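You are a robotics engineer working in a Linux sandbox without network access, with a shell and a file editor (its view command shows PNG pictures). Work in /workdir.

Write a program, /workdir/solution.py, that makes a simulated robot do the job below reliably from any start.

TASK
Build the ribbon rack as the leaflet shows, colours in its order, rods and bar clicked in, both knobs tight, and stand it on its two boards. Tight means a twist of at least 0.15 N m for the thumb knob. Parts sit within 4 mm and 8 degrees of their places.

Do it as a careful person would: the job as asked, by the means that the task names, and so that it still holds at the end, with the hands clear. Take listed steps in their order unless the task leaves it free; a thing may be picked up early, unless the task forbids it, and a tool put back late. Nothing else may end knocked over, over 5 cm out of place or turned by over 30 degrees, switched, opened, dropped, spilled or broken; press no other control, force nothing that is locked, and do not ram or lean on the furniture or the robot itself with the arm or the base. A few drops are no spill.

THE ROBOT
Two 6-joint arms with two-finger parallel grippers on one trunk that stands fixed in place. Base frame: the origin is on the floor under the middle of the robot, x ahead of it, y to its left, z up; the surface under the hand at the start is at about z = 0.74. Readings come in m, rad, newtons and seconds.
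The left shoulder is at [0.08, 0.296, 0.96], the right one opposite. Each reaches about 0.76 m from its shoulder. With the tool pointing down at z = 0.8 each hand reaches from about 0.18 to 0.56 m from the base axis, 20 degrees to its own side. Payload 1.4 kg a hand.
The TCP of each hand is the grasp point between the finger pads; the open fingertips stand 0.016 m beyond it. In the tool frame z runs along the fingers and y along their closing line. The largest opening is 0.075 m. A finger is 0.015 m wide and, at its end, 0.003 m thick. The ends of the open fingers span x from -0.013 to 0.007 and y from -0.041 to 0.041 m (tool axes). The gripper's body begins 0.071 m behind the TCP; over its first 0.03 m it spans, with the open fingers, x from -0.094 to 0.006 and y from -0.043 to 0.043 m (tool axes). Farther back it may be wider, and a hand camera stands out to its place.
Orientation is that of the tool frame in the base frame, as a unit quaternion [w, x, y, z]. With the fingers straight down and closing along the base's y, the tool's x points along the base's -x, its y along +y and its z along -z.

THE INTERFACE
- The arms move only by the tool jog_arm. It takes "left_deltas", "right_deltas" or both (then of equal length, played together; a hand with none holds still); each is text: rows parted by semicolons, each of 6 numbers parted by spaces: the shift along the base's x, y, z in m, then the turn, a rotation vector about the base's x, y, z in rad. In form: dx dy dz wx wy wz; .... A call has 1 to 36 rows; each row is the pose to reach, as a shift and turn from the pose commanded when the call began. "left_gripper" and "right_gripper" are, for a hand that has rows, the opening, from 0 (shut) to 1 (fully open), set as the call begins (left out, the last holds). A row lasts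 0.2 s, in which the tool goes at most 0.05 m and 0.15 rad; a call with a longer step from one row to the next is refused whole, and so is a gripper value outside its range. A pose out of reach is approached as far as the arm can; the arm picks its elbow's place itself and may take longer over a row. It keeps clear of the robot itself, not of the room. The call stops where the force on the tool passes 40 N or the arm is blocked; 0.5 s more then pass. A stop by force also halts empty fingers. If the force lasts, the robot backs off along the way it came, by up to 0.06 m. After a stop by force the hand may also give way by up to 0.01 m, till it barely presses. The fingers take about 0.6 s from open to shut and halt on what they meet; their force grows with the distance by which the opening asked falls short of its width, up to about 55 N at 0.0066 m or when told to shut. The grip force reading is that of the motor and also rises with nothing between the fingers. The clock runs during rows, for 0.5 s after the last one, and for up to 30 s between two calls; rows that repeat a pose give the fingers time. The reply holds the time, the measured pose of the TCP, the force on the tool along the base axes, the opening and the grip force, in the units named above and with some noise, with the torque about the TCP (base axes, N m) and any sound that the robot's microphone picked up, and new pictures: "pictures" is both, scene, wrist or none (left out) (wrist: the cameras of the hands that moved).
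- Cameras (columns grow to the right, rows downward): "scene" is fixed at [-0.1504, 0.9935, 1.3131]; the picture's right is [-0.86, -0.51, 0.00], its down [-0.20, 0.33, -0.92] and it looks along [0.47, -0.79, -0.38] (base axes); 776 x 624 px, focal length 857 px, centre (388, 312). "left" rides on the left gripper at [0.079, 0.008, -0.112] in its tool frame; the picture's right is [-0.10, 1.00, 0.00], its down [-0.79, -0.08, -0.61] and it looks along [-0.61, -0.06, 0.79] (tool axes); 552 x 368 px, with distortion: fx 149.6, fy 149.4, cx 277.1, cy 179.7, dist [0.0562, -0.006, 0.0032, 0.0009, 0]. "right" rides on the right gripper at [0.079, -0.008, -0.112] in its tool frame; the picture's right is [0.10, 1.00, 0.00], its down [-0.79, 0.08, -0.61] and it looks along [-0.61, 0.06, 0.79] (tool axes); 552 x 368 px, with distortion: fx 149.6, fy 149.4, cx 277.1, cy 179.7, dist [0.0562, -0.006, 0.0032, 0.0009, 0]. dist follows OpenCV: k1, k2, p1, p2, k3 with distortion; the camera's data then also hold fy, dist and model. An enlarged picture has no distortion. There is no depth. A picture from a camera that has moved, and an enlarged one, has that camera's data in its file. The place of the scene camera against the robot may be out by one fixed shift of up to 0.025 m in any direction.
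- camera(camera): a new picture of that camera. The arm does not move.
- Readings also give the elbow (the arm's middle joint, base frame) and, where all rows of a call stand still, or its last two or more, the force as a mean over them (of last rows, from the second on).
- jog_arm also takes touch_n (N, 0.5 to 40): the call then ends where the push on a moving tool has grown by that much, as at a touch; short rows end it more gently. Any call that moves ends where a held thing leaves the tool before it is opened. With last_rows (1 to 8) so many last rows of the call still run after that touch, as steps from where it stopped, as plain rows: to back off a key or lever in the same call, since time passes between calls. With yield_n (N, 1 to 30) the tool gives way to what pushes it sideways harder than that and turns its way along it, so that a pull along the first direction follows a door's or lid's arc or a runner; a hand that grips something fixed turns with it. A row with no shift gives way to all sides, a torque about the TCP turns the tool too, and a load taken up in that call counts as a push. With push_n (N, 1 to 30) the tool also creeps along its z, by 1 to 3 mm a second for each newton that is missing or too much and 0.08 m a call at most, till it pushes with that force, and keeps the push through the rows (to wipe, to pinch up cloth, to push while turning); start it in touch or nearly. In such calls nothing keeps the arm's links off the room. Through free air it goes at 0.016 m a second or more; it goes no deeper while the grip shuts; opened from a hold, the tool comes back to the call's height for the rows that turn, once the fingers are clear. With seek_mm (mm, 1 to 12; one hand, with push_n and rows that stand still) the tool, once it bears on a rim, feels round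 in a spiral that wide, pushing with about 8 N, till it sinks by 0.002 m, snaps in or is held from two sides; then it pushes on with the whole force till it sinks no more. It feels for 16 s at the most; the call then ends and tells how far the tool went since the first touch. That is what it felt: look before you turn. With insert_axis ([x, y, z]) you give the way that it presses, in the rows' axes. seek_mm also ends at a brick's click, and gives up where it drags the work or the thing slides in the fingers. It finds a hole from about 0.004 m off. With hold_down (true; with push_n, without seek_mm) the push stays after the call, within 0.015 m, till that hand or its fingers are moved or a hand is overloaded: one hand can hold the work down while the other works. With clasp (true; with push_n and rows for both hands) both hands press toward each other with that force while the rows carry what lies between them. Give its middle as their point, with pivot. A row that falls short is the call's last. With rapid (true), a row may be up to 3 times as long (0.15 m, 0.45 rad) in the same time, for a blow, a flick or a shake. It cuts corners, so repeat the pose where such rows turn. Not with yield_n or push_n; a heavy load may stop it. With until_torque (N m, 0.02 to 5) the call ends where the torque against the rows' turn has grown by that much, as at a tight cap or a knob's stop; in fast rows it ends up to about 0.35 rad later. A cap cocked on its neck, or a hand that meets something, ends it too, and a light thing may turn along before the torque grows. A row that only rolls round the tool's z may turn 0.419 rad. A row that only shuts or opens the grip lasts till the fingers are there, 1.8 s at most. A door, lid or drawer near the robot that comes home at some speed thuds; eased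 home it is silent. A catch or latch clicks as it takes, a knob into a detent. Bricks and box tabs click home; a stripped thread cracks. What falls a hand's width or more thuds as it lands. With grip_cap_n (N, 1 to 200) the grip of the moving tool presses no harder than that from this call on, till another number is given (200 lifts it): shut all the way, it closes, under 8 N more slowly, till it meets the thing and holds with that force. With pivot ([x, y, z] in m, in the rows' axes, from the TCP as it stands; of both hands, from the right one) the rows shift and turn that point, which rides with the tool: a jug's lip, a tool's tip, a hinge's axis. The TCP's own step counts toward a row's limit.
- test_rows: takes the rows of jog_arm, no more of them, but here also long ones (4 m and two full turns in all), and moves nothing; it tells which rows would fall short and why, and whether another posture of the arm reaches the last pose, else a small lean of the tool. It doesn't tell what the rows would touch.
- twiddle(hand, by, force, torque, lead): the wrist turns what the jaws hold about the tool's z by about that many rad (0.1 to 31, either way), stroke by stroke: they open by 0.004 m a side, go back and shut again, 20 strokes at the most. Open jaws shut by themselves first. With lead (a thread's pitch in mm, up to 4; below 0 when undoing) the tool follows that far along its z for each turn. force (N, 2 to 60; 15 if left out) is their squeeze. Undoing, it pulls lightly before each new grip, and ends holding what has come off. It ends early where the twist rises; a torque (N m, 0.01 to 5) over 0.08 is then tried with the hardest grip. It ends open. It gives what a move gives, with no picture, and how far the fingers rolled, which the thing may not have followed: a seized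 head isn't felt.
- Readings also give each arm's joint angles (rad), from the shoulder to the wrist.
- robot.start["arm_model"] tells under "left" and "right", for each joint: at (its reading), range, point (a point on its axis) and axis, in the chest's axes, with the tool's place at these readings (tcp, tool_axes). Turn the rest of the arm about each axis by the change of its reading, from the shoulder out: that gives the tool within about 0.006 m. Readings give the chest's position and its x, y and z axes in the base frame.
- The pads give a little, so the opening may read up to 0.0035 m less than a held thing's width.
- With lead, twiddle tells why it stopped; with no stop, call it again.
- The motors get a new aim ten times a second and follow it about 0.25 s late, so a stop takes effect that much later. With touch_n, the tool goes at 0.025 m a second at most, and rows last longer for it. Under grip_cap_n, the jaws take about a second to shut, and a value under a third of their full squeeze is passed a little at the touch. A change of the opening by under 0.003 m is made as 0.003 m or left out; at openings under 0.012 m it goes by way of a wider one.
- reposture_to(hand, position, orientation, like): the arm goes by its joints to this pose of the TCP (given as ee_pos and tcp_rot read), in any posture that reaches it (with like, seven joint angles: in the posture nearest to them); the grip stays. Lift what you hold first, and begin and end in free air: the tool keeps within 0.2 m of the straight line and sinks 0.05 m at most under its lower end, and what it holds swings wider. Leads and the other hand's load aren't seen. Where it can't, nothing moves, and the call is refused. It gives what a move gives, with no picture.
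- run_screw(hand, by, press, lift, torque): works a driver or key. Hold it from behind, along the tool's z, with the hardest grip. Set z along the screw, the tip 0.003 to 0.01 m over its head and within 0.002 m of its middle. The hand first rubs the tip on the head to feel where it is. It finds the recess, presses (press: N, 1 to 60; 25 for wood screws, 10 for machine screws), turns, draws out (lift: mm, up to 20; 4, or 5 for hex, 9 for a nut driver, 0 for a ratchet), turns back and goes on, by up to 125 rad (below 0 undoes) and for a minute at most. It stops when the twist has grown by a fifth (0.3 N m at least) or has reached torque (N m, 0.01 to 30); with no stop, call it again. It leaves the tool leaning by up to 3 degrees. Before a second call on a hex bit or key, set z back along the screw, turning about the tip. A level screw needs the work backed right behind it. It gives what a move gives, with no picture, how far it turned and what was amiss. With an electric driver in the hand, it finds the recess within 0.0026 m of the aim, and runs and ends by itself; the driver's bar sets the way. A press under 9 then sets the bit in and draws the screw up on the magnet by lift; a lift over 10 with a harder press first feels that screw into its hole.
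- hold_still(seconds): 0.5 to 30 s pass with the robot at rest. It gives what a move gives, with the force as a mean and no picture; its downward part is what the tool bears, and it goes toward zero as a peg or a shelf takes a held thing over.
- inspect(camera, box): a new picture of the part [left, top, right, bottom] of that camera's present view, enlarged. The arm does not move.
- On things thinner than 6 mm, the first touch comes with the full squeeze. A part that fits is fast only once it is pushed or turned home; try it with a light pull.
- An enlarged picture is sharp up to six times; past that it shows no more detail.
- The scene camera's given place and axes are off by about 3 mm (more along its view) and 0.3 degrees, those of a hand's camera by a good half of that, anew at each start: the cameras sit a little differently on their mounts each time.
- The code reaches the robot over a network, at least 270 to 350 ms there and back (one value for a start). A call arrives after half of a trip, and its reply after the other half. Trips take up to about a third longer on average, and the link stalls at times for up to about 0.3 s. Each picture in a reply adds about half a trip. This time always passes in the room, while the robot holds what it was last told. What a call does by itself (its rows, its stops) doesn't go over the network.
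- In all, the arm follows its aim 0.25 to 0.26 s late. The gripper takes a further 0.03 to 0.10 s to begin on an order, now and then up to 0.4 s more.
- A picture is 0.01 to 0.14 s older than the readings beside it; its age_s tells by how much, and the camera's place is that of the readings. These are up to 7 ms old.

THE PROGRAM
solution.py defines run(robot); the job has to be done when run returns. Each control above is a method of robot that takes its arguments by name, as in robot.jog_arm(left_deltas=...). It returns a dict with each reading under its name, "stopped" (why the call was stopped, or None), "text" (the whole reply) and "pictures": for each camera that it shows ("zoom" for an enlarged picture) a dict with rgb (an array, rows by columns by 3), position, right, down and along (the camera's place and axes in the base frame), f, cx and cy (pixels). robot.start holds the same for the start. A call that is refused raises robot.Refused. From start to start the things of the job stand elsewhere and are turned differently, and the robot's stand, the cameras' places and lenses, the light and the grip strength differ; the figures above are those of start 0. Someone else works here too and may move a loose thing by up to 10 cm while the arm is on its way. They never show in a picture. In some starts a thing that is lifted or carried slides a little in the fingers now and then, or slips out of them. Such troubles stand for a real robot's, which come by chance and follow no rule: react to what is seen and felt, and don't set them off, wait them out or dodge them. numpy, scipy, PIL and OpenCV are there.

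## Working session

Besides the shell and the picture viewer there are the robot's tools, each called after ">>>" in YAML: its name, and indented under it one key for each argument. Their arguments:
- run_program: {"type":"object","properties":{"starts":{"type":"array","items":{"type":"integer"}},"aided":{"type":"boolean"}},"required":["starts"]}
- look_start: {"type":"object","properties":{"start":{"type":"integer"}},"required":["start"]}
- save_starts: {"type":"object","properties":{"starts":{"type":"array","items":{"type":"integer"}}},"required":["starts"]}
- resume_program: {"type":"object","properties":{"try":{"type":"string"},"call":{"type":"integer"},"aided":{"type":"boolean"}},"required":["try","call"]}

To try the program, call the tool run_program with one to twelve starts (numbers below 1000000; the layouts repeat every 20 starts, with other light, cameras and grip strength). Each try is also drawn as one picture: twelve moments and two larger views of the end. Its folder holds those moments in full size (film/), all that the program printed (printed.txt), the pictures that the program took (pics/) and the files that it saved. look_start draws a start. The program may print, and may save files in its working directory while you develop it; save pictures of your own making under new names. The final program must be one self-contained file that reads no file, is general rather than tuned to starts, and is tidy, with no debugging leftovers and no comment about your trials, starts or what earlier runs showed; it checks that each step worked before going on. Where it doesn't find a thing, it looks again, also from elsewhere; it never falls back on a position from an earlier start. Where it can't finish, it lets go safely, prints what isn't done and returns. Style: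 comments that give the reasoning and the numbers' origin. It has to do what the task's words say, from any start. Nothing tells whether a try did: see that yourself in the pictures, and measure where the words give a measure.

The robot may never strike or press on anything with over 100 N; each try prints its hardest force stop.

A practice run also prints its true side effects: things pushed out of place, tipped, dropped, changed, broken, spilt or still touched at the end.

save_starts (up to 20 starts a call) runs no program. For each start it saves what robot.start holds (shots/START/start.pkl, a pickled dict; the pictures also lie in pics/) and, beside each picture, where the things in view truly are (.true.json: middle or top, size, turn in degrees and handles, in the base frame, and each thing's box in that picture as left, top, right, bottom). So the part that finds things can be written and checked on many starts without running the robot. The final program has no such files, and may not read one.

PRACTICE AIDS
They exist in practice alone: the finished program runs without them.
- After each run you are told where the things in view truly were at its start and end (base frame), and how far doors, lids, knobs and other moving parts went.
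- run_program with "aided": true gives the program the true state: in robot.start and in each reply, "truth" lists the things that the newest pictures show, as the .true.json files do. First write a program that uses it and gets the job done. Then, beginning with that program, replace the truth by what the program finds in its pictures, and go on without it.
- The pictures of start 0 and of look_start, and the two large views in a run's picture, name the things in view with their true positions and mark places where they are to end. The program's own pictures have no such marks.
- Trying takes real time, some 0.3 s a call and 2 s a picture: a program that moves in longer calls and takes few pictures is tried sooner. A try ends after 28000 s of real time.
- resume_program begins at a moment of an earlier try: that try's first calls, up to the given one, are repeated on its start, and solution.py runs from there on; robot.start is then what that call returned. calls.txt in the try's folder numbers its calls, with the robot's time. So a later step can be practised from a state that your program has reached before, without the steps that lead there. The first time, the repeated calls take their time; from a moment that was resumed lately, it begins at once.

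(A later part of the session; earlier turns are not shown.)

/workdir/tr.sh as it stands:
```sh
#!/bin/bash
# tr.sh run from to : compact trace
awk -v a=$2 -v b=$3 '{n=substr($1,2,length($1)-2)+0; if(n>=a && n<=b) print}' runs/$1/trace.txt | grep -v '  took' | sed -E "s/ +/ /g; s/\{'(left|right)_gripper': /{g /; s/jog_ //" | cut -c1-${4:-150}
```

```bash
cd /workdir && cat src/f_find.py src/g_plan.py
```

```text
# ---------------------------------------------------------------------------------------------------------------------
# Finding the parts and keeping track of them.

def overlap(first, second):
    """Share of their joint area that the convex hulls of two sets of pixels have in common."""
    first, second = (cv2.convexHull(points.astype(np.float32)) for points in (first, second))
    common = cv2.intersectConvexConvex(first, second)[0]
    return common / max(cv2.contourArea(first) + cv2.contourArea(second) - common, 1)


class Bench:
    """The arms and the parts."""

    GOOD = 0.6      # share of a part's visible edges that must be found in a picture

    def __init__(self, robot):
        self.robot, self.belief = robot, Belief()
        belief = self.belief
        self.left, self.right = Arm(robot, belief, "left"), Arm(robot, belief, "right")
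        self.arms = [self.left, self.right]
        self.base = Part(belief, "board", "teal board", board_shape("teal", 4.5 * MM), "teal")
        self.lid = Part(belief, "board", "closing board", board_shape("wood", 4 * MM), "wood")
        self.bar = Part(belief, "rod", "guide bar", rod_shape("metal", 5.5 * MM, PIN), "metal")
        self.rods = [Part(belief, "rod", "rod", rod_shape("wood", 6 * MM, STUD), "wood") for _ in range(2)]
        self.rolls = {colour: Part(belief, "roll", colour + " roll", roll_shape(colour), colour)
                      for colour in ROLL_HEIGHTS}
        self.knobs = [Part(belief, "knob", "knob", knob_shape(), "knob") for _ in range(2)]
        self.parts = [self.base, self.lid, self.bar, *self.rods, *self.rolls.values(), *self.knobs]
        self.trays = [Part(belief, "tray", "tray", tray_shape(length * MM), "metal") for length in (335, 300)]
        self.plate = Part(belief, "robot", "plate", [PLATE], "black")
        self.back = 0.5

    def solids(self):
        hands = [part for arm in self.arms for part in arm.fingers + [arm.body]]
        return hands + [self.plate] + [part for part in self.parts if part.found]

    def place_trays(self):
        """Both trays are laid out the same way every time, so the parts on them tell where they are."""
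        centres = np.array([roll.position[:2] for roll in self.rolls.values()])
        middle = centres.mean(axis=0)
        along = np.linalg.svd(centres - middle)[2][0]
        self.trays[0].local = pose([*middle, TABLE], turn(yaw_of(along) * UP))
        # The three sockets stand in a row across the rod tray, 112 mm beyond its middle.
        first, second, third = sorted((rod.position for rod in self.rods + [self.bar]), key=lambda at: at[1])
        axes = turn((yaw_of(third - first) - np.pi / 2) * UP)
        self.trays[1].local = pose([*(second - 112 * MM * axes[:, 0])[:2], TABLE], axes)
        # The leaflet's foot is at least 65 mm behind the sockets.
        self.back = max(second[0] + 65 * MM, max(put(part.pose, part.skin)[:, 0].max() for part in self.parts) + 10 * MM)

    def floor(self, point):
        """Height of the table, or of a tray's floor, at a point."""
        spots = [put(inverse(tray.pose), [*point[:2], TRAY]) for tray in self.trays]
        inside = any((tray.shape[0].planes @ [*spot, 1]).max() < 0 for tray, spot in zip(self.trays, spots))
        return TRAY if inside else TABLE

    def see(self, picture, part, search=None):
        """Learns from the part's look in a picture, if it is about where it is thought to be."""
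        match = Match(picture, part, self.solids(), search)
        if match.quality < self.GOOD or match.surprise > 5:
            return False
        match.accept()
        return True

    def look(self, arm, *parts, also=(), margin=10):
        """One picture enlarged on the parts; tells for each whether it was seen."""
        shown = [*parts, *(rod for rod in [self.bar, *self.rods] if rod.parent in parts)]
        picture = arm.picture(np.concatenate([part.edges(arm.camera.position)["at"] for part in shown]), margin)
        seen = [self.see(picture, part) for part in parts]
        for part in also:
            self.see(picture, part)
        return seen

    def guesses(self, picture, part):
        """Poses of a loose part that would explain a patch of its paint, the likeliest first."""
        if part is self.bar:
            # Bare metal has no colour to go by, but the tray's three sockets are evenly spaced in a row.
            first, second = (rod.pose for rod in self.rods)
            return [shifted(a, a[:3, 3] - b[:3, 3]) for a, b in ((first, second), (second, first))]
        foot, middle = {self.base: (TABLE, 12 * MM), self.lid: (TRAY, 12 * MM)}.get(part, (TRAY, 14 * MM))
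        if part in self.rods:
            foot, middle = TRAY + 2 * MM + TENON, SPAN / 2
        count, labels = cv2.connectedComponents((picture.paint(part.paint) > 0.5).astype(np.uint8))
        rated = []
        for label in np.flatnonzero(np.bincount(labels.ravel()) >= 15)[1:]:
            pixels = np.argwhere(labels == label)[:, ::-1] + 0.5
            flat = picture.on_level(pixels, foot + middle)[:, :2]
            centre, size, angle = cv2.minAreaRect(flat.astype(np.float32))
            if part in self.rods:
                centre = picture.on_level(pixels.mean(axis=0), foot + middle)[:2]
            taken = any(other.found and other.kind == part.kind and other is not part
                        and np.linalg.norm(other.position[:2] - centre) < 20 * MM for other in self.parts)
            if taken or not (0.12 < centre[0] < 0.68 and -0.7 < centre[1] < 0.47):
                continue
            yaw = angle * DEG + (np.pi / 2 if size[0] > size[1] else 0)
            for flip in (0, np.pi) if part in (self.base, self.lid) else (0,):
                part.local = pose([*centre, foot], turn((yaw + flip) * UP))
                points = part.edges(picture.camera.position)
                drawn = picture.project(points["at"][points["paint"] == part.paint])
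                rated.append((overlap(pixels, drawn), part.local))
        return [guess for share, guess in sorted(rated, key=lambda pair: -pair[0])[:4] if share > 0.25]

    def spot(self, arm, overview, part):
        """Looks for a loose part anywhere in an overview, and checks each guess in an enlarged picture."""
        sigma = doubt(40, 2.5 if part in self.knobs else 0.5, 1 if part in self.rods + [self.bar] else 0.2, 30)
        if part.fallen:
            sigma = doubt(40, 6, 6, 30)
        part.found, part.sunk = False, part.kind == "rod"
        part.assume(None, pose(), sigma)
        guesses = self.guesses(overview, part)
        while guesses:
            # Guesses in one place differ only in their turn, and are judged in one picture.
            near = [np.linalg.norm(guess[:3, 3] - guesses[0][:3, 3]) < 5 * MM for guess in guesses]
            part.local = guesses[0]
            picture, matches = arm.picture(part.edges(arm.camera.position)["at"], margin=14), []
            for guess in (guess for guess, here in zip(guesses, near) if here):
                part.local = guess
                matches.append((Match(picture, part, self.solids(), doubt(7, 7, 7, 5)), guess))
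            match, part.local = max(matches, key=lambda pair: pair[0].quality)
            if match.quality >= self.GOOD:
                match.accept()
                part.found = True
                return True
            guesses = [guess for guess, here in zip(guesses, near) if not here]
        return False
# ---------------------------------------------------------------------------------------------------------------------
# Choosing grips and ways that the arm can reach and that touch nothing.

class Space:
    """What one arm has to keep clear of, as things now stand. The other hand can make room, so it counts only for a
    move that is about to be made."""

    FINGER_GAP, LOAD_GAP, BODY_GAP = 1.5 * MM, 3 * MM, 10 * MM

    def __init__(self, bench, arm, without=(), moving=False):
        self.arm, self.back = arm, bench.back
        things = [thing for thing in bench.solids() + bench.trays
                  if not thing.rides_on(arm) and thing not in without and (moving or thing.kind != "hand")]
        self.cloud = np.concatenate([put(thing.pose, thing.skin) for thing in things])
        self.known = {}

    def gap(self, block, frame):
        """How far a block is from everything else. The leaflet leans back by about 0.3."""
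        corners = put(frame, block.corners)
        near = np.all((self.cloud > corners.min(axis=0) - 30 * MM) & (self.cloud < corners.max(axis=0) + 30 * MM), axis=1)
        return min(block.distance(put(inverse(frame), self.cloud[near])), PLATE.distance(put(frame, block.skin)),
                   corners[:, 2].min() - TABLE, (self.back + 0.3 * (corners[:, 2] - TABLE) - corners[:, 0]).min())

    def room(self, hand, opening):
        """Clearance to spare for the fingers and for the rest of the hand."""
        fingers = min(self.gap(block, hand @ pose([0, side * opening / 2, 0]))
                      for side, blocks in FINGERS.items() for block in blocks)
        return fingers - self.FINGER_GAP, min(self.gap(block, hand) for block in BODY) - self.BODY_GAP

    def ease(self, hand, opening, rise):
        """How comfortably the hand comes down by `rise` to this pose: up to 3, or minus infinity if it cannot."""
        key = (opening, rise, *np.round(hand[:3].ravel(), 3))
            self.known[key] = -np.inf
            ends = [hand, shifted(hand, rise * UP)]
            leeway = min(self.arm.leeway(end) for end in ends)
            if leeway > 0.1:
                fingers, body = np.min([self.room(end, opening) for end in ends], axis=0)
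                eye, tip = put(hand, self.arm.mount[:3, 3]), put(hand, [[0, 0, 15 * MM]])
                if min(fingers, body) > 0 and not screens(PLATE.planes - [0, 0, 0, 5 * MM], eye, tip)[0]:
                    self.known[key] = np.minimum([leeway / 0.5, fingers / (5 * MM), body / (12 * MM)], 1).sum()
                    self.known[key] -= 0.15 * abs(self.arm.solve(hand)[0][5])

    def way(self, goal, opening, load):
        """Corners of a way up, over and down, no higher than need be."""
        def spare(hand):
            gaps = self.room(hand, opening)
            return min(gaps if load is None else (*gaps, self.gap(load, hand) - self.LOAD_GAP))

        def corner(hand, height, pull):
            # High up the arm reaches less far, so the corners may have to be drawn in.
            inward = unit((self.arm.points[0] - hand[:3, 3]) * [1, 1, 0])
            return shifted(hand, pull * inward + max(height - hand[2, 3], 0) * UP)

        def clear(hand):
            # Moving fast, the arm strays by some millimetres; near the ends it may be as close as they are.
            need = min(8 * MM, *(gap + 0.1 * np.linalg.norm(hand[:3, 3] - at) - 1 * MM for at, gap in ends))
            return self.arm.leeway(hand) > least and spare(hand) > need

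        start = self.arm.pose
        ends = [(hand[:3, 3], spare(hand)) for hand in (start, goal)]
        # The shortest turn of the hand may lead through the last joint's stop; the mean of the joints does not.
        halfway = self.arm.kinematics((self.arm.angles + self.arm.solve(goal)[0]) / 2)[0][:3, :3]
        least = min(0.05, self.arm.leeway(start) - 0.02)
        for height in np.arange(min(start[2, 3], goal[2, 3]), 1.1, 20 * MM):
            for pulls in ((0, 0), (0.05, 0), (0, 0.05), (0.05, 0.05), (-0.05, 0), (0, -0.05)):
                first, last = corner(start, height, pulls[0]), corner(goal, height, pulls[1])
                middle = pose((first[:3, 3] + last[:3, 3]) / 2, halfway)
                legs = [(first, middle), (middle, last), (start, first), (last, goal)]
                if all(clear(hand) for leg in legs for hand in steps(*leg, 12 * MM)):
                    return first, middle, last, goal
        raise Mishap("there is no clear way for the arm")


def spun(frame):
    """The poses of a round part that differ only in how it is turned about its axis."""
    return [frame @ pose(axes=turn(angle * DEG * UP)) for angle in range(0, 360, 15)]


def pinch(point, yaw, pitch):
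    """A hand's pose with the middle of its pads' last 18 mm at a point."""
    axes = tool_axes(yaw, pitch * DEG)
    return pose(point - axes @ [-2 * MM, 0, 8 * MM], axes)


def grips(part):
    """Ways to take a part from above, in its own axes: the hand's pose and a mark against it. The fingertips stay 3 to
    4 mm above what the part lies on. A leaning hand reaches farther, an upright one nearer."""
    if part.kind == "board":
        return [(pinch([0, along * MM, 12.5 * MM], yaw, pitch), abs(along) / 60 + abs(pitch - 10) / 60)
                for along in (0, -20, 20, -40, 40) for yaw in (np.pi / 2, -np.pi / 2) for pitch in (-10, 0, 10, 20, 30, 38)]
    height, pitches, best = {"rod": (60 * MM, (12, 22, 32), 22), "roll": (13 * MM, (-18, -8, 0, 8, 18, 28), 12),
                             "knob": (12.5 * MM, (-15, 0, 12, 24), 0)}[part.kind]
    return [(frame @ pinch(height * UP, 0, pitch), abs(pitch - best) / 40) for frame in spun(pose()) for pitch in pitches]


def girth(part):
    """A part's width between the fingers, and the opening to come and go with."""
    width = {"board": BOARD_WIDTH, "rod": 11.5 * MM, "roll": 2 * ROLL_RADIUS, "knob": 2 * KNOB_RADIUS}[part.kind]
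    return width, min(OPENING, width + 16 * MM)


class Goal:
    """Where a part is to go: poses on a frame (None: the table) that would all do, and the height to come down from."""

    def __init__(self, onto, seats, rise, upright=False):
        self.onto, self.seats, self.rise, self.upright = onto, seats, rise, upright

    def world(self, seat):
        return seat if self.onto is None else self.onto.pose @ seat

    def best(self, space, part, hold):
        """The ease of the best seat for a part that lies in the hand as `hold`, and that seat."""
        rated = [(-np.inf, None)]
        for seat in self.seats:
            hand = self.world(seat) @ inverse(hold)
            if not self.upright or angle_between(hand[:3, 2], -UP) < 3 * DEG:
                rated.append((space.ease(hand, girth(part)[1], self.rise), seat))
        return max(rated, key=lambda pair: pair[0])
```

```bash
cd /workdir && cat src/h_job.py
```

```text
# ---------------------------------------------------------------------------------------------------------------------
# Handling parts.

class Hands(Bench):
    """Finds, fetches and sets down parts with whichever arm suits."""

    NUDGED, MOVED = doubt(3, 0.5, 0.3, 3), doubt(10, 1, 0.5, 10)
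    SLID, SLID_FAR = doubt(0.8, 0.8, 1.2, 0.5), doubt(5, 5, 10, 5)

    def __init__(self, robot):
        super().__init__(robot)
        self.random = np.random.default_rng(0)
        self.whim = 0.0

    def riders(self, carrier):
        return [part for part in self.parts if part.found and part.rides_on(carrier)]

    def travel(self, arm, goal, opening=None, exact=False):
        load = [put(inverse(arm.pose) @ part.pose, part.skin[::3]) for part in self.riders(arm)]
        load = Block(np.concatenate(load)) if load else None
        corners = Space(self, arm, moving=True).way(goal, max(arm.width, opening or 0), load)
        self.guard(arm, arm.move(*corners, opening=opening, exact=exact))

    def guard(self, arm, reply):
        """Checks that a move went through, and that what the hand held is still there."""
        for part in self.parts:
            if part.parent is arm and arm.width + PAD_GIVE < girth(part)[0] - 4 * MM:
                part.attach(None)
                part.found, part.fallen = False, True
                raise Mishap(f"the {part.name} is not in the fingers")
        if reply["stopped"]:
            raise Mishap(f"the {arm.side} arm was stopped: {reply['stopped']}")

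    def station(self, arm, goal):
        if np.linalg.norm(twist_between(arm.pose, goal) * [1, 1, 1, 0.3, 0.3, 0.3]) > 25 * MM:
            self.travel(arm, goal, OPENING if not self.riders(arm) else None)

    def make_room(self, arm, point):
        """Takes the other arm away if it is near where this one is to work."""
        other = self.other(arm)
        if (other.pose[1, 3] - point[1]) * other.sign < 0.23:
            self.station(other, pose([0.28, 0.44 * other.sign, 0.97], tool_axes(0, 12 * DEG)))

    def watch(self, arm):
        """Holds a camera where it sees the rack from the side, through the gap between its fingers."""
        rack = self.base.position
        self.station(arm, pose([rack[0], rack[1] + 0.28 * arm.sign, 0.91], tool_axes(-90 * DEG * arm.sign, 30 * DEG)))

    def other(self, arm):
        return self.right if arm is self.left else self.left

    def overlook(self, arm, x=0.30, y=0.22):
        self.travel(arm, pose([x, y * arm.sign, 0.99], tool_axes(0, 12 * DEG)))
        return arm.picture()

    def survey(self):
        """Finds all the parts, and learns how the cameras sit from the look of their own fingertips."""
        for arm in self.arms:
            arm.move(pose([0.30, 0.22 * arm.sign, 0.99], tool_axes(0, 12 * DEG)), opening=OPENING)
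            self.see(arm.picture(arm.tips.edges(arm.camera.position)["at"]), arm.tips)
        for arm, parts in ((self.left, [self.base, *self.rolls.values()]),
                           (self.right, [self.lid, *self.rods, self.bar, *self.knobs])):
            overview = arm.picture()
            if self.base.found:
                self.look(arm, self.base)
            for part in parts:
                self.spot(arm, overview, part)
        for part in self.parts:
            if not part.found:
                self.find(part)
        self.place_trays()

    def find(self, part):
        """Looks for a part from one place after another."""
        dbg("find", part.name)
        arms = sorted(self.arms, key=lambda arm: -arm.sign * part.position[1])
        for x, y in ((0.30, 0.22), (0.38, 0.05), (0.26, 0.36), (0.26, 0.05)):
            for arm in arms:
                self.make_room(arm, [x, y * arm.sign])
                if self.spot(arm, self.overlook(arm, x, y), part):
                    return
        raise Trouble(f"the {part.name} is nowhere to be seen")

    def track(self, arm, part, *doubts):
        """Learns where a part is from a picture, allowing for more and more that may have happened to it."""
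        before = self.belief.cov.copy()
        for sigma in doubts:
            part.loosen(sigma)
            if self.look(arm, part, margin=10 + 1500 * sigma[0])[0]:
                return True
        self.belief.cov = before
        return False

    def keep_track(self, arm, part):
        if not self.track(arm, part, np.zeros(6), self.NUDGED, self.MOVED):
            part.found = False
            raise Mishap(f"the {part.name} is not where it was")

    def confirm(self, arm, part):
        """Checks that a part sits on the rack as it should, with either camera."""
        for eye in (arm, self.other(arm)):
            if self.track(eye, self.base, np.zeros(6), self.NUDGED, self.MOVED) and self.look(eye, part)[0]:
                return
        part.attach(None)
        part.found, part.fallen = False, True
        raise Mishap(f"the {part.name} does not sit as it should")

    def choose(self, part, goal):
        """The best arm and grip for taking a part to its goal, or None."""
        rated = []
        carried = [part] + self.riders(part)
        half = girth(part)[1] / MM / 2
        jaws = taper((17, -7, 5.5, -half, half), (-14, -28, 6, -half, half))
        for arm in self.arms:
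            here, there = Space(self, arm), Space(self, arm, carried)
            for grip, mark in grips(part):
                hand = part.pose @ grip
                ease = here.ease(hand, girth(part)[1], self.headroom(part, hand))
                # Nothing else, such as a tray's rim, may come between the fingers.
                between = there.gap(jaws, hand)
                if ease > 0 and between > 0.5 * MM:
                    ease += min(between / (3 * MM), 1) + goal.best(there, part, inverse(grip))[0]
                    rated.append((ease - mark + self.whim * self.random.normal(), arm, grip))
        ease, *choice = max(rated, key=lambda entry: entry[0], default=[-np.inf])
        dbg("choose", part.name, "%.2f" % ease, *([choice[0].side, _where_hand(part.pose @ choice[1])] if choice else []))
        return choice if ease > -np.inf else None

    def headroom(self, part, hand):
        """How far over its grip the hand has to be for the fingertips to clear the part by about 15 mm."""
        return round(put(part.pose, part.skin)[:, 2].max() + 32 * MM - hand[2, 3], 2)

    def pick(self, arm, part, grip):
        self.make_room(arm, part.position)
        rise = self.headroom(part, part.pose @ grip)
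        self.travel(arm, shifted(part.pose @ grip, rise * UP), girth(part)[1], exact=True)
        self.keep_track(arm, part)
        arm.settle(shifted(part.pose @ grip, rise * UP), 3 * MM)
        self.guard(arm, arm.move(part.pose @ grip, exact=True, touch_n=6))
        self.keep_track(arm, part)
        arm.settle(part.pose @ grip, 1.2 * MM, touch_n=6)
        arm.grip(0)
        if abs(arm.width + PAD_GIVE - girth(part)[0]) > 2 * MM:
            arm.grip(girth(part)[1])
            arm.move(shifted(arm.pose, rise * UP), stride=15 * MM)
            part.loosen(self.NUDGED)
            raise Mishap(f"the fingers did not close on the {part.name} alone")
        part.attach(arm)
        part.sunk = part.fallen = False
        part.loosen(doubt(1, 0.5, 1, 1))
        self.guard(arm, arm.move(shifted(arm.pose, 25 * MM * UP), stride=8 * MM))
        self.check_hold(arm, part)

    def check_hold(self, arm, part):
        if not self.track(arm, part, self.SLID, self.SLID_FAR):
            raise Mishap(f"the {part.name} lies oddly in the fingers")

    def fetch(self, part, goal):
        """Gets a part into a hand that can take it to its goal. Gives the arm and the seat."""
        for _ in range(4):
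            if not part.found:
                self.find(part)
            if part.parent not in self.arms:
                choice = self.choose(part, goal) or self.choose(part, self.stopover(part, goal))
                self.pick(choice[0], part, choice[1])
            arm = part.parent
            seat = goal.best(Space(self, arm), part, part.local)[1]
            if seat is not None:
                return arm, seat
            self.lay(part, self.stopover(part, goal))
        raise Mishap(f"no grip suits the {part.name}")

    def stopover(self, part, goal):
        """A free place on the table or a tray that the part can be taken to now, and to its goal from there."""
        parent, local = part.parent, part.local
        carried = [part] + self.riders(part)
        space = Space(self, self.left, carried)
        shape, home = Block(part.skin[::3]), goal.world(goal.seats[0])[:2, 3]
        spots = [(x, y) for x in np.arange(self.front + 50 * MM, 0.46, 25 * MM) for y in np.arange(-0.3, 0.31, 25 * MM)]
        spots.sort(key=lambda spot: np.linalg.norm(spot - (home + part.position[:2]) / 2) + 2 * abs(spot[0] - 0.33))
        for spot in spots:
            for frame in spun(pose([*spot, self.floor(spot)]))[::2 if part.kind == "board" else 24]:
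                if shape.distance(put(inverse(frame), space.cloud)) < 12 * MM:
                    continue
                stop = Goal(None, [frame] if part.kind == "board" else spun(frame), 25 * MM)
                if parent in self.arms:
                    there = stop.best(Space(self, parent), part, local)[1] is not None
                else:
                    there = self.choose(part, stop)
                part.parent, part.local = None, frame
                onward = there and self.choose(part, goal)
                part.parent, part.local = parent, local
                if onward:
                    return stop
        raise Trouble(f"the {part.name} cannot be reached")

    def bring(self, part, goal):
        """Fetches a part and holds it over its seat. Gives the arm, and the hand's pose for any height over the seat."""
        if goal.onto is not None and not self.base.found:
            self.find(self.base)
        arm, seat = self.fetch(part, goal)

        def aim(height):
            return shifted(goal.world(seat), height * UP) @ inverse(part.local)

        self.make_room(arm, goal.world(seat)[:3, 3])
        self.travel(arm, aim(goal.rise), exact=True)
        return arm, aim

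    def let_go(self, arm, part, onto, local, sigma, rise):
        arm.press(0)
        arm.grip(girth(part)[1] - 4 * MM)
        part.assume(onto, local, sigma)
        arm.move(shifted(arm.pose, rise * UP), stride=15 * MM)

    def lay(self, part, goal):
        """Puts a part down on the table or a tray."""
        arm, aim = self.bring(part, goal)
        self.check_hold(arm, part)
        arm.creep(aim(-1 * MM), touch_n=4)
        self.guard(arm, arm.press(1))
        at = part.position
        flat = pose([*at[:2], self.floor(at)], swing(part.axis, UP) @ part.pose[:3, :3])
        self.let_go(arm, part, None, flat, doubt(3, 0.3, 0.1, 2), self.headroom(part, arm.pose))
        self.keep_track(arm, part)

    def line_up(self, arm, part, aim, height, landmarks):
        """Holds a part just over where it goes in, by what both cameras see of it and of the rack. One camera alone
        cannot tell well how far away a thing is."""
        self.check_hold(arm, part)
        self.watch(self.other(arm))
        if not any([self.track(eye, self.base, np.zeros(6), self.NUDGED, self.MOVED) for eye in self.arms]):
            self.base.found = False
            raise Mishap("the rack is not where it was")
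        for _ in range(2):
            self.look(self.other(arm), part, also=landmarks, margin=30)
            arm.settle(aim(height), 0.8 * MM, touch_n=4)
            self.look(arm, part, *landmarks)
        arm.settle(aim(height), 0.6 * MM, touch_n=4)

    def feel_in(self, arm, part, aim, mouth):
        """Lowers a part 5 mm into a fit whose rim it meets at the height `mouth`. If it stops on the rim, the soft arm
        presses with only 3 N, but may drag the rack a little. So the rack is looked at anew, and after three misses
        spots round about are tried."""
        # Going down, the joints' friction takes the hand off its line, mostly outward.
        stray = 0.9 * MM * unit((arm.pose[:3, 3] - arm.points[0])[:2])
        for shift in [np.zeros(2)] * 3 + [radius * np.array([np.cos(angle), np.sin(angle)])
                                          for radius in (1.2 * MM, 2.4 * MM) for angle in np.arange(5) * 144 * DEG]:
            self.guard(arm, arm.creep(shifted(aim(mouth - 5 * MM), [*shift - stray, 0])))
            miss = twist_between(aim(mouth - 5 * MM), arm.pose)
            dbg("feel", part.name, shift * 1e3, stray * 1e3, miss[:3] * 1e3)
            if miss[2] < 2.3 * MM:
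                return True
            stray += 0.4 * (miss[:2] - shift)
            arm.move(shifted(aim(mouth + 3 * MM), [*shift - stray, 0]))
            self.base.loosen(doubt(1.5, 0, 0, 1))
            part.loosen(doubt(0.2, 0.2, 0.3, 0.2))
            self.look(self.other(arm), part, self.base)
        return False

    def back_out(self, arm, aim, height, message):
        arm.press(0)
        arm.move(shifted(arm.pose, (aim(height)[2, 3] - arm.pose[2, 3]) * UP), stride=8 * MM)
        raise Mishap(message)


# ---------------------------------------------------------------------------------------------------------------------
# The job, in the leaflet's order.

STACKS = {"far": ["purple", "blue", "pink", "black"], "middle": ["red", "orange", "yellow", "green"]}


class Job(Hands):
    def lane(self, x):
        """The free lane between the trays' rims, along a rack whose middle is at `x`."""
        left, right = (put(tray.pose, tray.skin) for tray in self.trays)
        left, right = (rim[np.abs(rim[:, 0] - x) < BOARD_LENGTH / 2 + 5 * MM, 1] for rim in (left, right))
        return right.max(), left.min()

    @property
    def front(self):
        """The table reaches at least this near."""
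        return min(put(tray.pose, tray.skin)[:, 0].min() for tray in self.trays)

    def lay_base(self):
        # Both upright hands reach only about 0.45 m from their shoulders, so the rack is built near and midway.
        x = max(0.32, self.front + BOARD_LENGTH / 2 - 10 * MM)
        right, left = self.lane(x)
        y = np.clip(-0.01, right + 48 * MM, left - 48 * MM)
        self.lay(self.base, Goal(None, [pose([x, y, TABLE], turn(-90 * DEG * UP))], 25 * MM))

    def plant(self, rod, hole):
        seat = pose(HOLES[hole] + BOARD_THICK * UP)
        arm, aim = self.bring(rod, Goal(self.base, spun(seat), TENON + 15 * MM))

        self.line_up(arm, rod, aim, TENON + 4 * MM, [self.base])
        if not self.feel_in(arm, rod, aim, TENON):
            self.back_out(arm, aim, TENON + 15 * MM, f"the {rod.name} did not find its hole")
        self.guard(arm, arm.creep(shifted(arm.pose, (aim(-1 * MM)[2, 3] - arm.pose[2, 3]) * UP)))
        self.base.loosen(doubt(2, 0, 0, 2))
        dbg("proud", (arm.pose[2, 3] - aim(0)[2, 3]) * 1e3)
        # It clicks in at 12 to 18 N.
        if not any("snap" in arm.press(newtons)["text"] for newtons in (14, 20, 26, 32)):
            self.back_out(arm, aim, TENON + 15 * MM, f"the {rod.name} did not click in")
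        self.let_go(arm, rod, self.base, seat, doubt(0.1, 0.2, 0.3, 0), self.headroom(rod, arm.pose))
        self.confirm(arm, rod)

    def thread(self, colour, hole):
        roll, rod = self.rolls[colour], self.posts[hole]
        level = sum(ROLL_HEIGHTS[below] for below in STACKS[hole][:STACKS[hole].index(colour)])
        # The stud would meet the palm, so the lowest rolls slide the last part of the way by themselves.
        start = max(level, 50 * MM)
        top = SPAN + STUD - start
        arm, aim = self.bring(roll, Goal(rod, spun(pose(start * UP)), top + 15 * MM))
        self.line_up(arm, roll, aim, top + 4 * MM, [self.base, rod])
        # The bore passes the stud freely, but can catch on the rod's shoulder, 2 mm below its top.
        if not self.feel_in(arm, roll, aim, SPAN - 2 * MM - start):
            self.back_out(arm, aim, top + 15 * MM, f"the {roll.name} did not go onto its rod")
        space = Space(self, arm)
        low = min([0] + [height for height in np.arange(level - start, 0, 2 * MM)
                         if space.room(aim(height), arm.width)[1] > -5 * MM])
        self.guard(arm, arm.creep(aim(low)))
        dbg("roll at", put(inverse(rod.pose), roll.position) * 1e3, "wanted", (start + low) * 1e3)
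        self.base.loosen(doubt(1, 0, 0, 1))
        self.let_go(arm, roll, rod, pose(level * UP), doubt(0.7, 0.5, 0.5, 0), aim(top + 15 * MM)[2, 3] - arm.pose[2, 3])
        self.confirm(arm, roll)

    def close(self):
        seat = pose((BOARD_THICK + SPAN) * UP)
        arm, aim = self.bring(self.lid, Goal(self.base, [seat], STUD + 15 * MM))
        self.line_up(arm, self.lid, aim, STUD + 4 * MM, [self.base, self.bar, *self.rods])
        if not (self.feel_in(arm, self.lid, aim, STUD) and self.feel_in(arm, self.lid, aim, PIN - 1 * MM)):
            self.back_out(arm, aim, STUD + 15 * MM, "the closing board did not go onto the studs")
        self.guard(arm, arm.creep(aim(-2 * MM)))
        self.base.loosen(doubt(1, 0, 0, 1))
        dbg("lid at", put(inverse(self.base.pose), self.lid.position) * 1e3)
        self.let_go(arm, self.lid, self.base, seat, doubt(0.5, 0.5, 0.5, 0.5), 45 * MM)
        self.confirm(arm, self.lid)

    def steps(self):
        self.posts = dict(zip(("middle", "far"), self.rods))
        yield "finding the parts", self.survey
        yield "laying the teal board", self.lay_base
        for hole, rod in {"bar": self.bar, **self.posts}.items():
            yield f"clicking the {rod.name} into the {hole} hole", partial(self.plant, rod, hole)
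        for layer in range(4):
            for hole, colours in STACKS.items():
                yield f"putting on the {colours[layer]} roll", partial(self.thread, colours[layer], hole)
        yield "putting on the closing board", self.close

    def persist(self, name, step):
        for attempt in range(6):
            self.whim = 0.2 * attempt
            try:
                return step()
            except Mishap as mishap:
                print(f"While {name}: {mishap}.")
                dbg("MISHAP", mishap)
        raise Trouble(f"{name} failed again and again")


def run(robot):
    job = Job(robot)
    for name, step in job.steps():
        checkpoint(job, name.replace(" ", "_"))
        job.persist(name, step)
    checkpoint(job, "end")
```

```bash
cd /workdir && cat src/z_dev.py w/x_knob2.py w/x_resume.py; ls runs; cat w/resume.txt
```

```text
# ===================== development harness (not part of the final program) =====================
import sys as _sys, types as _types, pickle as _pickle, time as _time, os as _os, traceback as _tb
np.set_printoptions(precision=2, suppress=True, linewidth=220)
_mod = _types.ModuleType('sol'); _sys.modules['sol'] = _mod
for _k, _v in list(globals().items()):
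    if isinstance(_v, type) and _v.__module__ == Belief.__module__ and _k != 'Belief':
        _v.__module__ = 'sol'; setattr(_mod, _k, _v)
Belief.__module__ = 'sol'; _mod.Belief = Belief
DEV = _types.SimpleNamespace(n=0, log=[], truth=None, pic=None, out='.', trace=[], job=None, overlay=None, time=0, save=True)

def dbg(*a):
    DEV.trace.append('[%d] ' % DEV.n + ' '.join(str(x) for x in a))

def _pack(reply):
    r = dict(reply); r['pictures'] = {}
    for k, p in (reply.get('pictures') or {}).items():
        p = dict(p); p['rgb'] = cv2.imencode('.png', np.ascontiguousarray(p['rgb']))[1].tobytes(); r['pictures'][k] = p
    return r

def _unpack(reply):
    r = dict(reply); r['pictures'] = {}
    for k, p in reply['pictures'].items():
        p = dict(p); p['rgb'] = cv2.imdecode(np.frombuffer(p['rgb'], np.uint8), 1); r['pictures'][k] = p
    return r

_KNOWN = ('time', 'left_', 'right_', 'chest', 'left joints', 'right joints', 'truth')
def _extra(text):
    return ' | '.join(l for l in text.split('\n') if l.strip() and not l.startswith(_KNOWN))[:420]

class _Robot:
    def __init__(s, robot):
        s._r = robot; s.start = robot.start; s.Refused = robot.Refused
        DEV.log.append(('start', None, _pack(robot.start))); DEV.truth = robot.start.get('truth')
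    def __reduce__(s): return (str, ('robot',))
    def __getattr__(s, name):
        def call(**kw):
            try:
                reply = getattr(s._r, name)(**kw)
            except s.Refused as e:
                DEV.n += 1; DEV.log.append((name, kw, str(e))); dbg(name, 'REFUSED', e); raise
            DEV.n += 1; DEV.log.append((name, kw, _pack(reply)))
            if reply.get('truth'): DEV.truth = reply['truth']
            if reply.get('pictures'): _flush(); DEV.pic = DEV.n
            if 'left_ee_pos' in reply:
                DEV.time = reply['time']
                h = kw.get('hand') or ('left' if 'left_deltas' in kw else 'right')
                o = {k: (round(v, 3) if isinstance(v, float) else np.round(v, 2).tolist() if isinstance(v, list) else v) for k, v in kw.items() if not k.endswith('deltas') and k != 'hand'}
                d = kw.get(h + '_deltas', '0 0 0 0 0 0').split(';'); last = np.array(d[-1].split(), float)
                dbg('  ~', name[:4], h[0], '%dr' % len(d), (last[:3] * 1e3).round(1), '%.1f°' % np.degrees(np.linalg.norm(last[3:])), o or '', '->', (np.array(reply[h + '_ee_pos']) * 1e3).round(1),
                    'F', np.array(reply[h + '_wrist_force']).round(0), *(('T', np.array(reply[h + '_torque'])) if name == 'twiddle' or abs(np.array(reply[h + '_torque'])).max() > .12 else ()), 'w %.1f' % (reply[h + '_gripper_width'] * 1e3), 't%.0f' % reply['time'], reply['stopped'] or '', _extra(reply['text']))
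            return reply
        return call

def _flush():
    if DEV.overlay is not None and DEV.save:
        cv2.imwrite('%s/v%03d.jpg' % (DEV.out, DEV.pic or 0), DEV.overlay[..., ::-1], [cv2.IMWRITE_JPEG_QUALITY, 88])
    DEV.overlay = None

_match_init, _match_accept = Match.__init__, Match.accept
def _init(s, picture, part, others, *a, **k):
    _match_init(s, picture, part, others, *a, **k); s._pic = picture
    if DEV.overlay is None: DEV.overlay = np.clip(picture.rgb, 0, 255).astype(np.uint8).copy()
    if s.count >= 10:
        for p, h in zip(s.outline.pixels, s.hits):
            cv2.circle(DEV.overlay, tuple(((p - .5) * 16).astype(int).tolist()), 10, (0, 255, 0) if h else (255, 0, 255), -1, cv2.LINE_AA, 4)
        dbg('    match', part.name, 'q %.2f n %d s %.1f' % (s.quality, s.count, s.surprise), 'mm', (s.twist[:3] * 1e3).round(1), 'deg', np.degrees(s.twist[3:]).round(1), 'f %.0f' % picture.lens.focal[0])
    else: dbg('    match', part.name, 'unseen', s.count)
def _accept(s):
    _match_accept(s); dbg('      took', s.part.name, _where(s.part))
    for hook in getattr(DEV, 'hooks', []): hook(s)
Match.__init__, Match.accept = _init, _accept

def _where(f):
    p = f.pose
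    return '%s yaw %.1f tilt %.1f' % ((p[:3, 3] * 1e3).round(1), np.degrees(yaw_of(p[:3, 0])), np.degrees(angle_between(p[:3, 2], UP)))

def _where_hand(p):
    return '%s yaw %.0f pitch %.0f' % ((p[:3, 3] * 1e3).round(0), np.degrees(yaw_of(np.cross(p[:3, 1], UP))), np.degrees(np.arctan2(p[:3, 2] @ unit(np.cross(p[:3, 1], UP)), -p[2, 2])))

def checkpoint(job, label):
    dbg('=====', label, 't %.0f cpu %.0f' % (DEV.time, _time.process_time()))
    if DEV.save: _pickle.dump((job, label, DEV.n), open('%s/ck%03d_%s.pkl' % (DEV.out, DEV.n, label), 'wb'))

def restore(path, robot):
    job, label, DEV.n = _pickle.load(open(path, 'rb'))
    job.robot = robot
    for arm in (job.left, job.right): arm.robot = robot
    return job, label

_run = run
def run(robot):
    try:
        _run(_Robot(robot))
    except Exception:
        print(_tb.format_exc()[-1500:]); dbg(_tb.format_exc())
    finally:
        _flush()
        open(DEV.out + '/trace.txt', 'w').write('\n'.join(DEV.trace) + '\n')
        if DEV.save and not getattr(DEV, 'offline', False): _pickle.dump(DEV.log, open('log.pkl', 'wb'))
        print('calls', DEV.n, 'pics', sum(1 for l in DEV.log if isinstance(l[2], dict) and l[2]['pictures']), 'cpu %.0f' % _time.process_time())
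def tru(names=('knob', 'end board')):
    for t in DEV.truth or []:
        if any(n in t['name'] for n in names) and abs(t['centre'][1]) < .1: dbg('   TRUE', t['name'], t['centre'], t['yaw'], t['tilt'])
def run(robot):
    self, label = restore('/workdir/runs/020_start4/ck386_on.pkl', robot)
    arm = self.right; knob = self.riders(arm)[0]; rod = self.posts['far']
    eye = self.left
    def peek():
        eye.picture(knob.edges(eye.camera.position)['at'], 25); tru()
    PUSH = 10
    def round_stud(hand, angle):
        stud = pose(put(rod.pose, SPAN * UP))
        return stud @ pose(angle / (2 * np.pi) * MM * UP, turn(angle * UP)) @ inverse(stud) @ hand
    def room(hand, way):
        angle = 0
        while abs(angle) < 3.4 and arm.leeway(round_stud(hand, angle + way * 0.1)) > 0.15: angle += way * 0.1
        return angle
    height = (inverse(rod.pose) @ knob.pose)[2, 3]
    dbg('height', (height - SPAN - BOARD_THICK) * 1e3)
    for stroke in range(12):
        arm.press(PUSH)
        hand, sweep = arm.pose, room(arm.pose, -1)
        rows = [arm.pressing(PUSH, arm.reading_for(round_stud(hand, a))) for a in np.arange(-0.1, sweep - 0.01, -0.1)]
        reply = arm.jog(rows + rows[-1:] * 2, until_torque=0.12)
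        done = -np.unwrap([0, twist_between(hand, arm.pose)[5]])[1] % (2 * np.pi)
        dbg('stroke', stroke, 'planned %.2f done %.2f' % (-sweep, done), 'torque', arm.torque, 'off', (arm.pose[:3, 3] - round_stud(hand, -done)[:3, 3]) * 1e3)
        if reply['stopped']:
            peek()
            checkpoint(self, 'stopped')
            arm.press(14)
            hand = arm.pose
            for k in range(1, 25):
                row = arm.pressing(14, arm.reading_for(round_stud(hand, -0.03 * k)))
                r = arm.jog([row] * 3)
                dbg('step', k, 'turned %.3f' % -twist_between(hand, arm.pose)[5], 'torque', arm.torque)
                if abs(arm.torque[2]) > 0.3: break
            peek(); arm.press(0); arm.grip(45 * MM); peek()
            return
        arm.press(0)
        arm.grip(45 * MM)
        height -= done / (2 * np.pi) * MM
        knob.assume(rod, pose(height * UP), doubt(0.2, 1.0, 0.5, 0))
        back = room(arm.pose, 1)
        arm.move(*[], round_stud(arm.pose, 0.01)) if False else None
        rows = [arm.command_for(round_stud(arm.pose, a) @ pose([0, 0, a / (2 * np.pi) * MM])) for a in np.arange(0.14, back + 0.01, 0.14)]
        arm.jog(rows + rows[-1:] * 2)
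        self.base.loosen(doubt(2, 0, 0, 2)); self.lid.loosen(doubt(0.3, 0, 0, 0.3))
        self.look(arm, self.lid, knob); tru()
        height = knob.local[2, 3]
        dbg('height', (height - SPAN - BOARD_THICK) * 1e3)
        arm.settle(pinch(knob.position + 13.5 * MM * UP, yaw_of(-arm.pose[:3, 0]), 0), 1 * MM)
        arm.grip(0, grip_cap_n=30)
def run(robot):
    path, until = (open('/workdir/w/resume.txt').read().split() + [None])[:2]
    job, label = restore('/workdir/runs/' + path, robot)
    go = False
    for name, step in job.steps():
        tag = name.replace(" ", "_")
        go = go or tag == label
        if go:
            checkpoint(job, tag)
            if until and until in tag: return
            job.persist(name, step)
    checkpoint(job, "end")
002_start4
003_start6
004_start4
005_start14
005_start16
005_start6
006_start14
007_start0
008_start0
009_start14
009_start4
010_start14
011_start14
012_start4
013_start14
014_start0
014_start14
015_start0
015_start14
016_start14
017_start14
018_start0
018_start4
018_start6
019_start4
020_start4
021_start4
015_start14/ck174_putting_on_the_red_roll.pkl
```

View /workdir/start0/pics/000_scene.png

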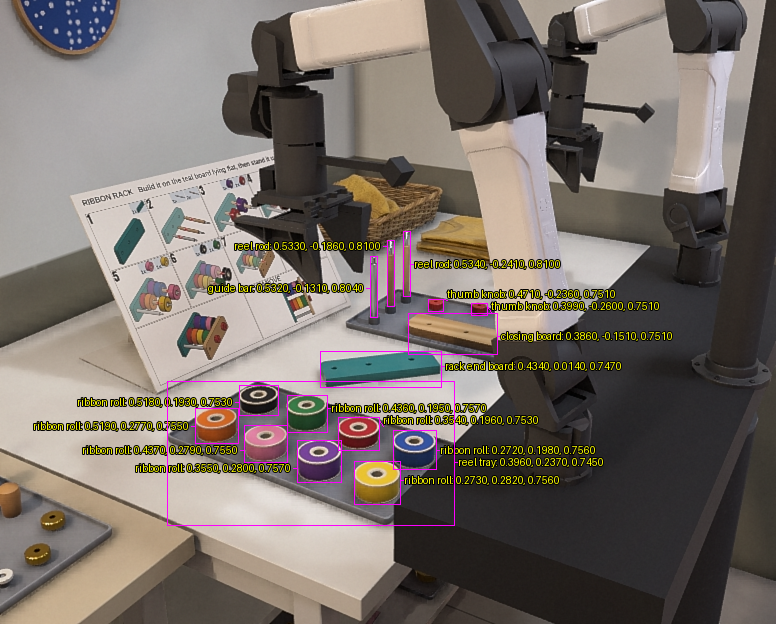

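```bash
cd /workdir && ls runs/021_start4 | head -50; ls pics | head; ls start0 start0/pics; cat runs/021_start4/printed.txt | tail -30; ./tr.sh 021_start4 440 500 220
```

```text
calls.txt
ck454_stopped.pkl
film
film.png
log.pkl
pics
printed.txt
solution.py
trace.txt
v392.jpg
v402.jpg
v410.jpg
v418.jpg
v426.jpg
v433.jpg
v441.jpg
v449.jpg
start0:
pics

start0/pics:
000_left.json
000_left.png
000_right.json
000_right.png
000_scene.json
000_scene.png
calls 483 pics 12 cpu 5
[440] ~ r 26r [-3.8 -4.3 1.6] 167.5° -> [361.5 -28.4 879.5] F [ 0. -0. -0.] w 45.0 t1081 
[441] match closing board q 0.98 n 320 s 0.5 mm [0.3 0.1 0.1] deg [ 0.1 -0. 0.2] f 411
[441] match knob q 0.94 n 102 s 0.8 mm [-0.1 -0.1 0.1] deg [-0.4 -0.1 -0. ] f 411
[441] TRUE rack end board [0.309, -0.017, 0.747] -89.0 0
[441] TRUE thumb knob [0.359, -0.013, 0.868] 96.0 0
[441] height 1.017363939961503
[442] ~ r 14r [ 1.8 -2. 1.7] 1.4° -> [362.1 -28.3 883. ] F [-0. -0. -0.] w 45.0 t1085 
[443] ~ r 1r [0. 0. 0.] 0.0° {'grip_cap_n': 30, 'right_gripper': 0.0} -> [362. -28.7 883.1] F [-1. -1. 0.] w 24.2 t1087 
[444] ~ r 11r [-12.9 -3.9 -27. ] 4.7° -> [361.1 -28.8 882.3] F [ 1. -0. 9.] w 24.2 t1090 
[445] ~ r 36r [ 6.2 -3.4 -3. ] 165.3° {'until_torque': 0.12} -> [364.4 -23. 880.3] F [-0. -1. 10.] T [ 0.08 -0.28 -0.01] w 24.2 t1098 
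[445] stroke 7 planned 3.40 done 3.39 torque [ 0.08 -0.28 -0.01] off [ 0.71 -2.65 -0.84]
[446] ~ r 11r [ 9. 12.7 27.3] 4.9° -> [365.7 -22.7 881.5] F [ 0. 0. -1.] T [ 0.02 -0.22 -0.02] w 24.2 t1101 
[447] ~ r 1r [0. 0. 0.] 0.0° {g 0.6} -> [365.5 -22.4 881.5] F [1. 0. 0.] w 45.2 t1102 
[448] ~ r 26r [-5.5 -4.2 1.5] 167.4° -> [360.4 -28.7 880.4] F [ 1. 0. -1.] w 45.2 t1108 
[449] match closing board q 0.96 n 359 s 0.6 mm [ 0.9 -0.1 -0.2] deg [ 0.1 -0.1 0.3] f 414
[449] match knob q 0.96 n 104 s 1.0 mm [-0.2 -0. -0. ] deg [-0.3 -0.4 0. ] f 414
[449] TRUE rack end board [0.309, -0.017, 0.747] -89.0 0
[449] TRUE thumb knob [0.359, -0.013, 0.868] -99.0 0
[449] height 0.44799244950009637
[450] ~ r 14r [ 3.5 -1.4 0.5] 1.4° -> [362.9 -28.4 881.7] F [-1. -0. -0.] w 45.2 t1113 
[451] ~ r 1r [0. 0. 0.] 0.0° {'grip_cap_n': 30, 'right_gripper': 0.0} -> [362.6 -28.6 881.9] F [ 0. 0. -0.] w 24.6 t1115 
[452] ~ r 11r [-12.5 -3.4 -27.2] 4.8° -> [361.5 -28.4 880.8] F [0. 0. 8.] w 24.6 t1118 
[453] ~ r 36r [ 4.8 -4.7 -3.8] 165.4° {'until_torque': 0.12} -> [362.5 -24. 883.3] F [1. 2. 1.] w 24.2 t1124 stopped in row 12 (right hand): the torque grew by the amount asked; the commanded pose is now the measured one
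[453] stroke 8 planned 3.40 done 1.01 torque [-0.01 0.11 -0.01] off [3.16 0.49 0.6 ]
[454] TRUE rack end board [0.311, -0.018, 0.747] -87.0 0
[454] TRUE thumb knob [0.361, -0.012, 0.867] -150.0 0
[454] ===== stopped t 1124 cpu 5
[455] ~ r 13r [ -4.7 1.3 -38.3] 3.1° -> [362.1 -23.6 881.8] F [-1. -2. 13.] T [ 0.06 -0.15 -0.02] w 24.2 t1128 
[456] ~ r 3r [-0. 0.1 -1.4] 1.9° -> [362.1 -23.8 881.7] F [ 2. 0. 14.] w 24.0 t1129 
[456] step 1 turned 0.007 torque [0.04 0.03 0.07]
[457] ~ r 3r [0.3 0. 0. ] 1.7° -> [362.2 -23.7 881.7] F [-0. -1. 14.] w 24.0 t1131 
[457] step 2 turned 0.035 torque [ 0.03 -0.01 0.09]
[458] ~ r 3r [0.3 0. 0. ] 1.7° -> [362.3 -23.6 881.6] F [-0. 0. 15.] w 24.0 t1132 
[458] step 3 turned 0.061 torque [0.01 0.01 0.11]
[459] ~ r 3r [ 0.3 -0. 0. ] 1.7° -> [362.4 -23.5 881.6] F [ 1. -0. 13.] w 24.0 t1133 
[459] step 4 turned 0.089 torque [ 0.03 -0.02 0.1 ]
[460] ~ r 3r [ 0.3 -0. 0. ] 1.7° -> [362.5 -23.4 881.6] F [ 0. 0. 15.] T [-0.01 -0.09 0.13] w 24.0 t1135 
[460] step 5 turned 0.117 torque [-0.01 -0.09 0.13]
[461] ~ r 3r [ 0.3 -0. 0. ] 1.7° -> [362.5 -23.2 881.5] F [ 1. -0. 15.] T [ 0.01 -0.01 0.13] w 24.0 t1137 
[461] step 6 turned 0.148 torque [ 0.01 -0.01 0.13]
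[462] ~ r 3r [ 0.3 -0. 0. ] 1.7° -> [362.6 -23.2 881.5] F [ 1. 0. 14.] T [0.03 0.04 0.17] w 24.0 t1138 
[462] step 7 turned 0.173 torque [0.03 0.04 0.17]
[463] ~ r 3r [ 0.3 -0.1 0. ] 1.7° -> [362.6 -23.1 881.5] F [ 1. 0. 15.] T [0.01 0.1 0.15] w 24.0 t1140 
[463] step 8 turned 0.205 torque [0.01 0.1 0.15]
[464] ~ r 3r [ 0.3 -0.1 0. ] 1.7° -> [362.7 -22.8 881.6] F [-1. -0. 14.] T [ 0.01 -0.03 0.19] w 24.0 t1141 
[464] step 9 turned 0.230 torque [ 0.01 -0.03 0.19]
[465] ~ r 3r [ 0.3 -0.1 0. ] 1.7° -> [362.7 -22.8 881.6] F [ 0. 1. 13.] T [-0.06 -0.05 0.13] w 24.0 t1142 
[465] step 10 turned 0.260 torque [-0.06 -0.05 0.13]
[466] ~ r 3r [ 0.2 -0.1 0. ] 1.7° -> [362.8 -22.8 881.5] F [ 0. 0. 15.] T [0.03 0. 0.18] w 24.0 t1144 
[466] step 11 turned 0.293 torque [0.03 0. 0.18]
[467] ~ r 3r [ 0.2 -0.1 -0. ] 1.7° -> [363. -22.7 881.5] F [ 0. -0. 13.] T [-0.02 0.02 0.15] w 24.0 t1145 
[467] step 12 turned 0.322 torque [-0.02 0.02 0.15]
[468] ~ r 3r [ 0.2 -0.1 -0. ] 1.7° -> [363. -22.6 881.5] F [-0. -0. 14.] T [0.02 0. 0.19] w 24.0 t1147 
[468] step 13 turned 0.350 torque [0.02 0. 0.19]
[469] ~ r 3r [ 0.2 -0.1 -0. ] 1.7° -> [363. -22.5 881.4] F [ 0. -1. 14.] T [ 0.05 -0.05 0.21] w 24.0 t1148 
[469] step 14 turned 0.384 torque [ 0.05 -0.05 0.21]
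[470] ~ r 3r [ 0.2 -0.2 -0. ] 1.7° -> [363.2 -22.4 881.2] F [ 0. -0. 14.] T [ 0.17 -0.04 0.15] w 24.0 t1150 
[470] step 15 turned 0.416 torque [ 0.17 -0.04 0.15]
[471] ~ r 3r [ 0.2 -0.2 -0. ] 1.7° -> [363.2 -22.3 881.2] F [ 0. -1. 15.] T [ 0.02 -0.04 0.13] w 24.0 t1151 
[471] step 16 turned 0.448 torque [ 0.02 -0.04 0.13]
[472] ~ r 3r [ 0.2 -0.2 -0. ] 1.7° -> [363.1 -22.2 880.9] F [-1. -1. 13.] T [ 0.12 -0.14 0.18] w 24.2 t1152 
[472] step 17 turned 0.476 torque [ 0.12 -0.14 0.18]
[473] ~ r 3r [ 0.2 -0.2 -0. ] 1.7° -> [363.3 -22. 881. ] F [-1. -1. 13.] w 24.0 t1154 
[473] step 18 turned 0.510 torque [-0.04 -0.08 0.12]
[474] ~ r 3r [ 0.2 -0.2 -0. ] 1.7° -> [363.3 -22. 881. ] F [ 1. 0. 15.] T [-0.03 -0.08 0.17] w 24.0 t1155 
[474] step 19 turned 0.533 torque [-0.03 -0.08 0.17]
[475] ~ r 3r [ 0.2 -0.2 -0. ] 1.7° -> [363.4 -22. 881. ] F [ 1. 1. 14.] T [-0.09 -0.06 0.16] w 24.0 t1157 
[475] step 20 turned 0.562 torque [-0.09 -0.06 0.16]
[476] ~ r 3r [ 0.1 -0.2 -0. ] 1.7° -> [363.3 -21.7 881. ] F [-0. 0. 14.] T [-0.11 -0.03 0.16] w 24.0 t1158 
[476] step 21 turned 0.595 torque [-0.11 -0.03 0.16]
[477] ~ r 3r [ 0.1 -0.2 -0. ] 1.7° -> [363.3 -21.5 880.9] F [-0. -1. 15.] T [ 0.03 -0.02 0.19] w 24.0 t1160 
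[477] step 22 turned 0.618 torque [ 0.03 -0.02 0.19]
[478] ~ r 3r [ 0.1 -0.2 -0. ] 1.7° -> [363.5 -21.3 880.9] F [ 1. -0. 14.] T [ 0.09 -0.04 0.16] w 24.0 t1161 
[478] step 23 turned 0.655 torque [ 0.09 -0.04 0.16]
[479] ~ r 3r [ 0.1 -0.2 -0. ] 1.7° -> [363.6 -20.7 880.9] F [ 0. -1. 15.] T [ 0. -0.11 0.14] w 24.0 t1162 
[479] step 24 turned 0.690 torque [ 0. -0.11 0.14]
[480] TRUE rack end board [0.31, -0.007, 0.747] -98.0 0
[480] TRUE thumb knob [0.36, -0.011, 0.867] 175.0 0
[481] ~ r 13r [ 0.7 4.7 37.4] 3.7° -> [362.9 -20.4 882.1] F [ 1. -1. 1.] w 24.0 t1166 
[482] ~ r 1r [0. 0. 0.] 0.0° {g 0.6} -> [362.6 -20.8 880.2] F [-0. 0. 0.] w 45.2 t1168 
[483] TRUE rack end board [0.31, -0.007, 0.747] -98.0 0
[483] TRUE thumb knob [0.359, -0.011, 0.867] 175.0 0
```

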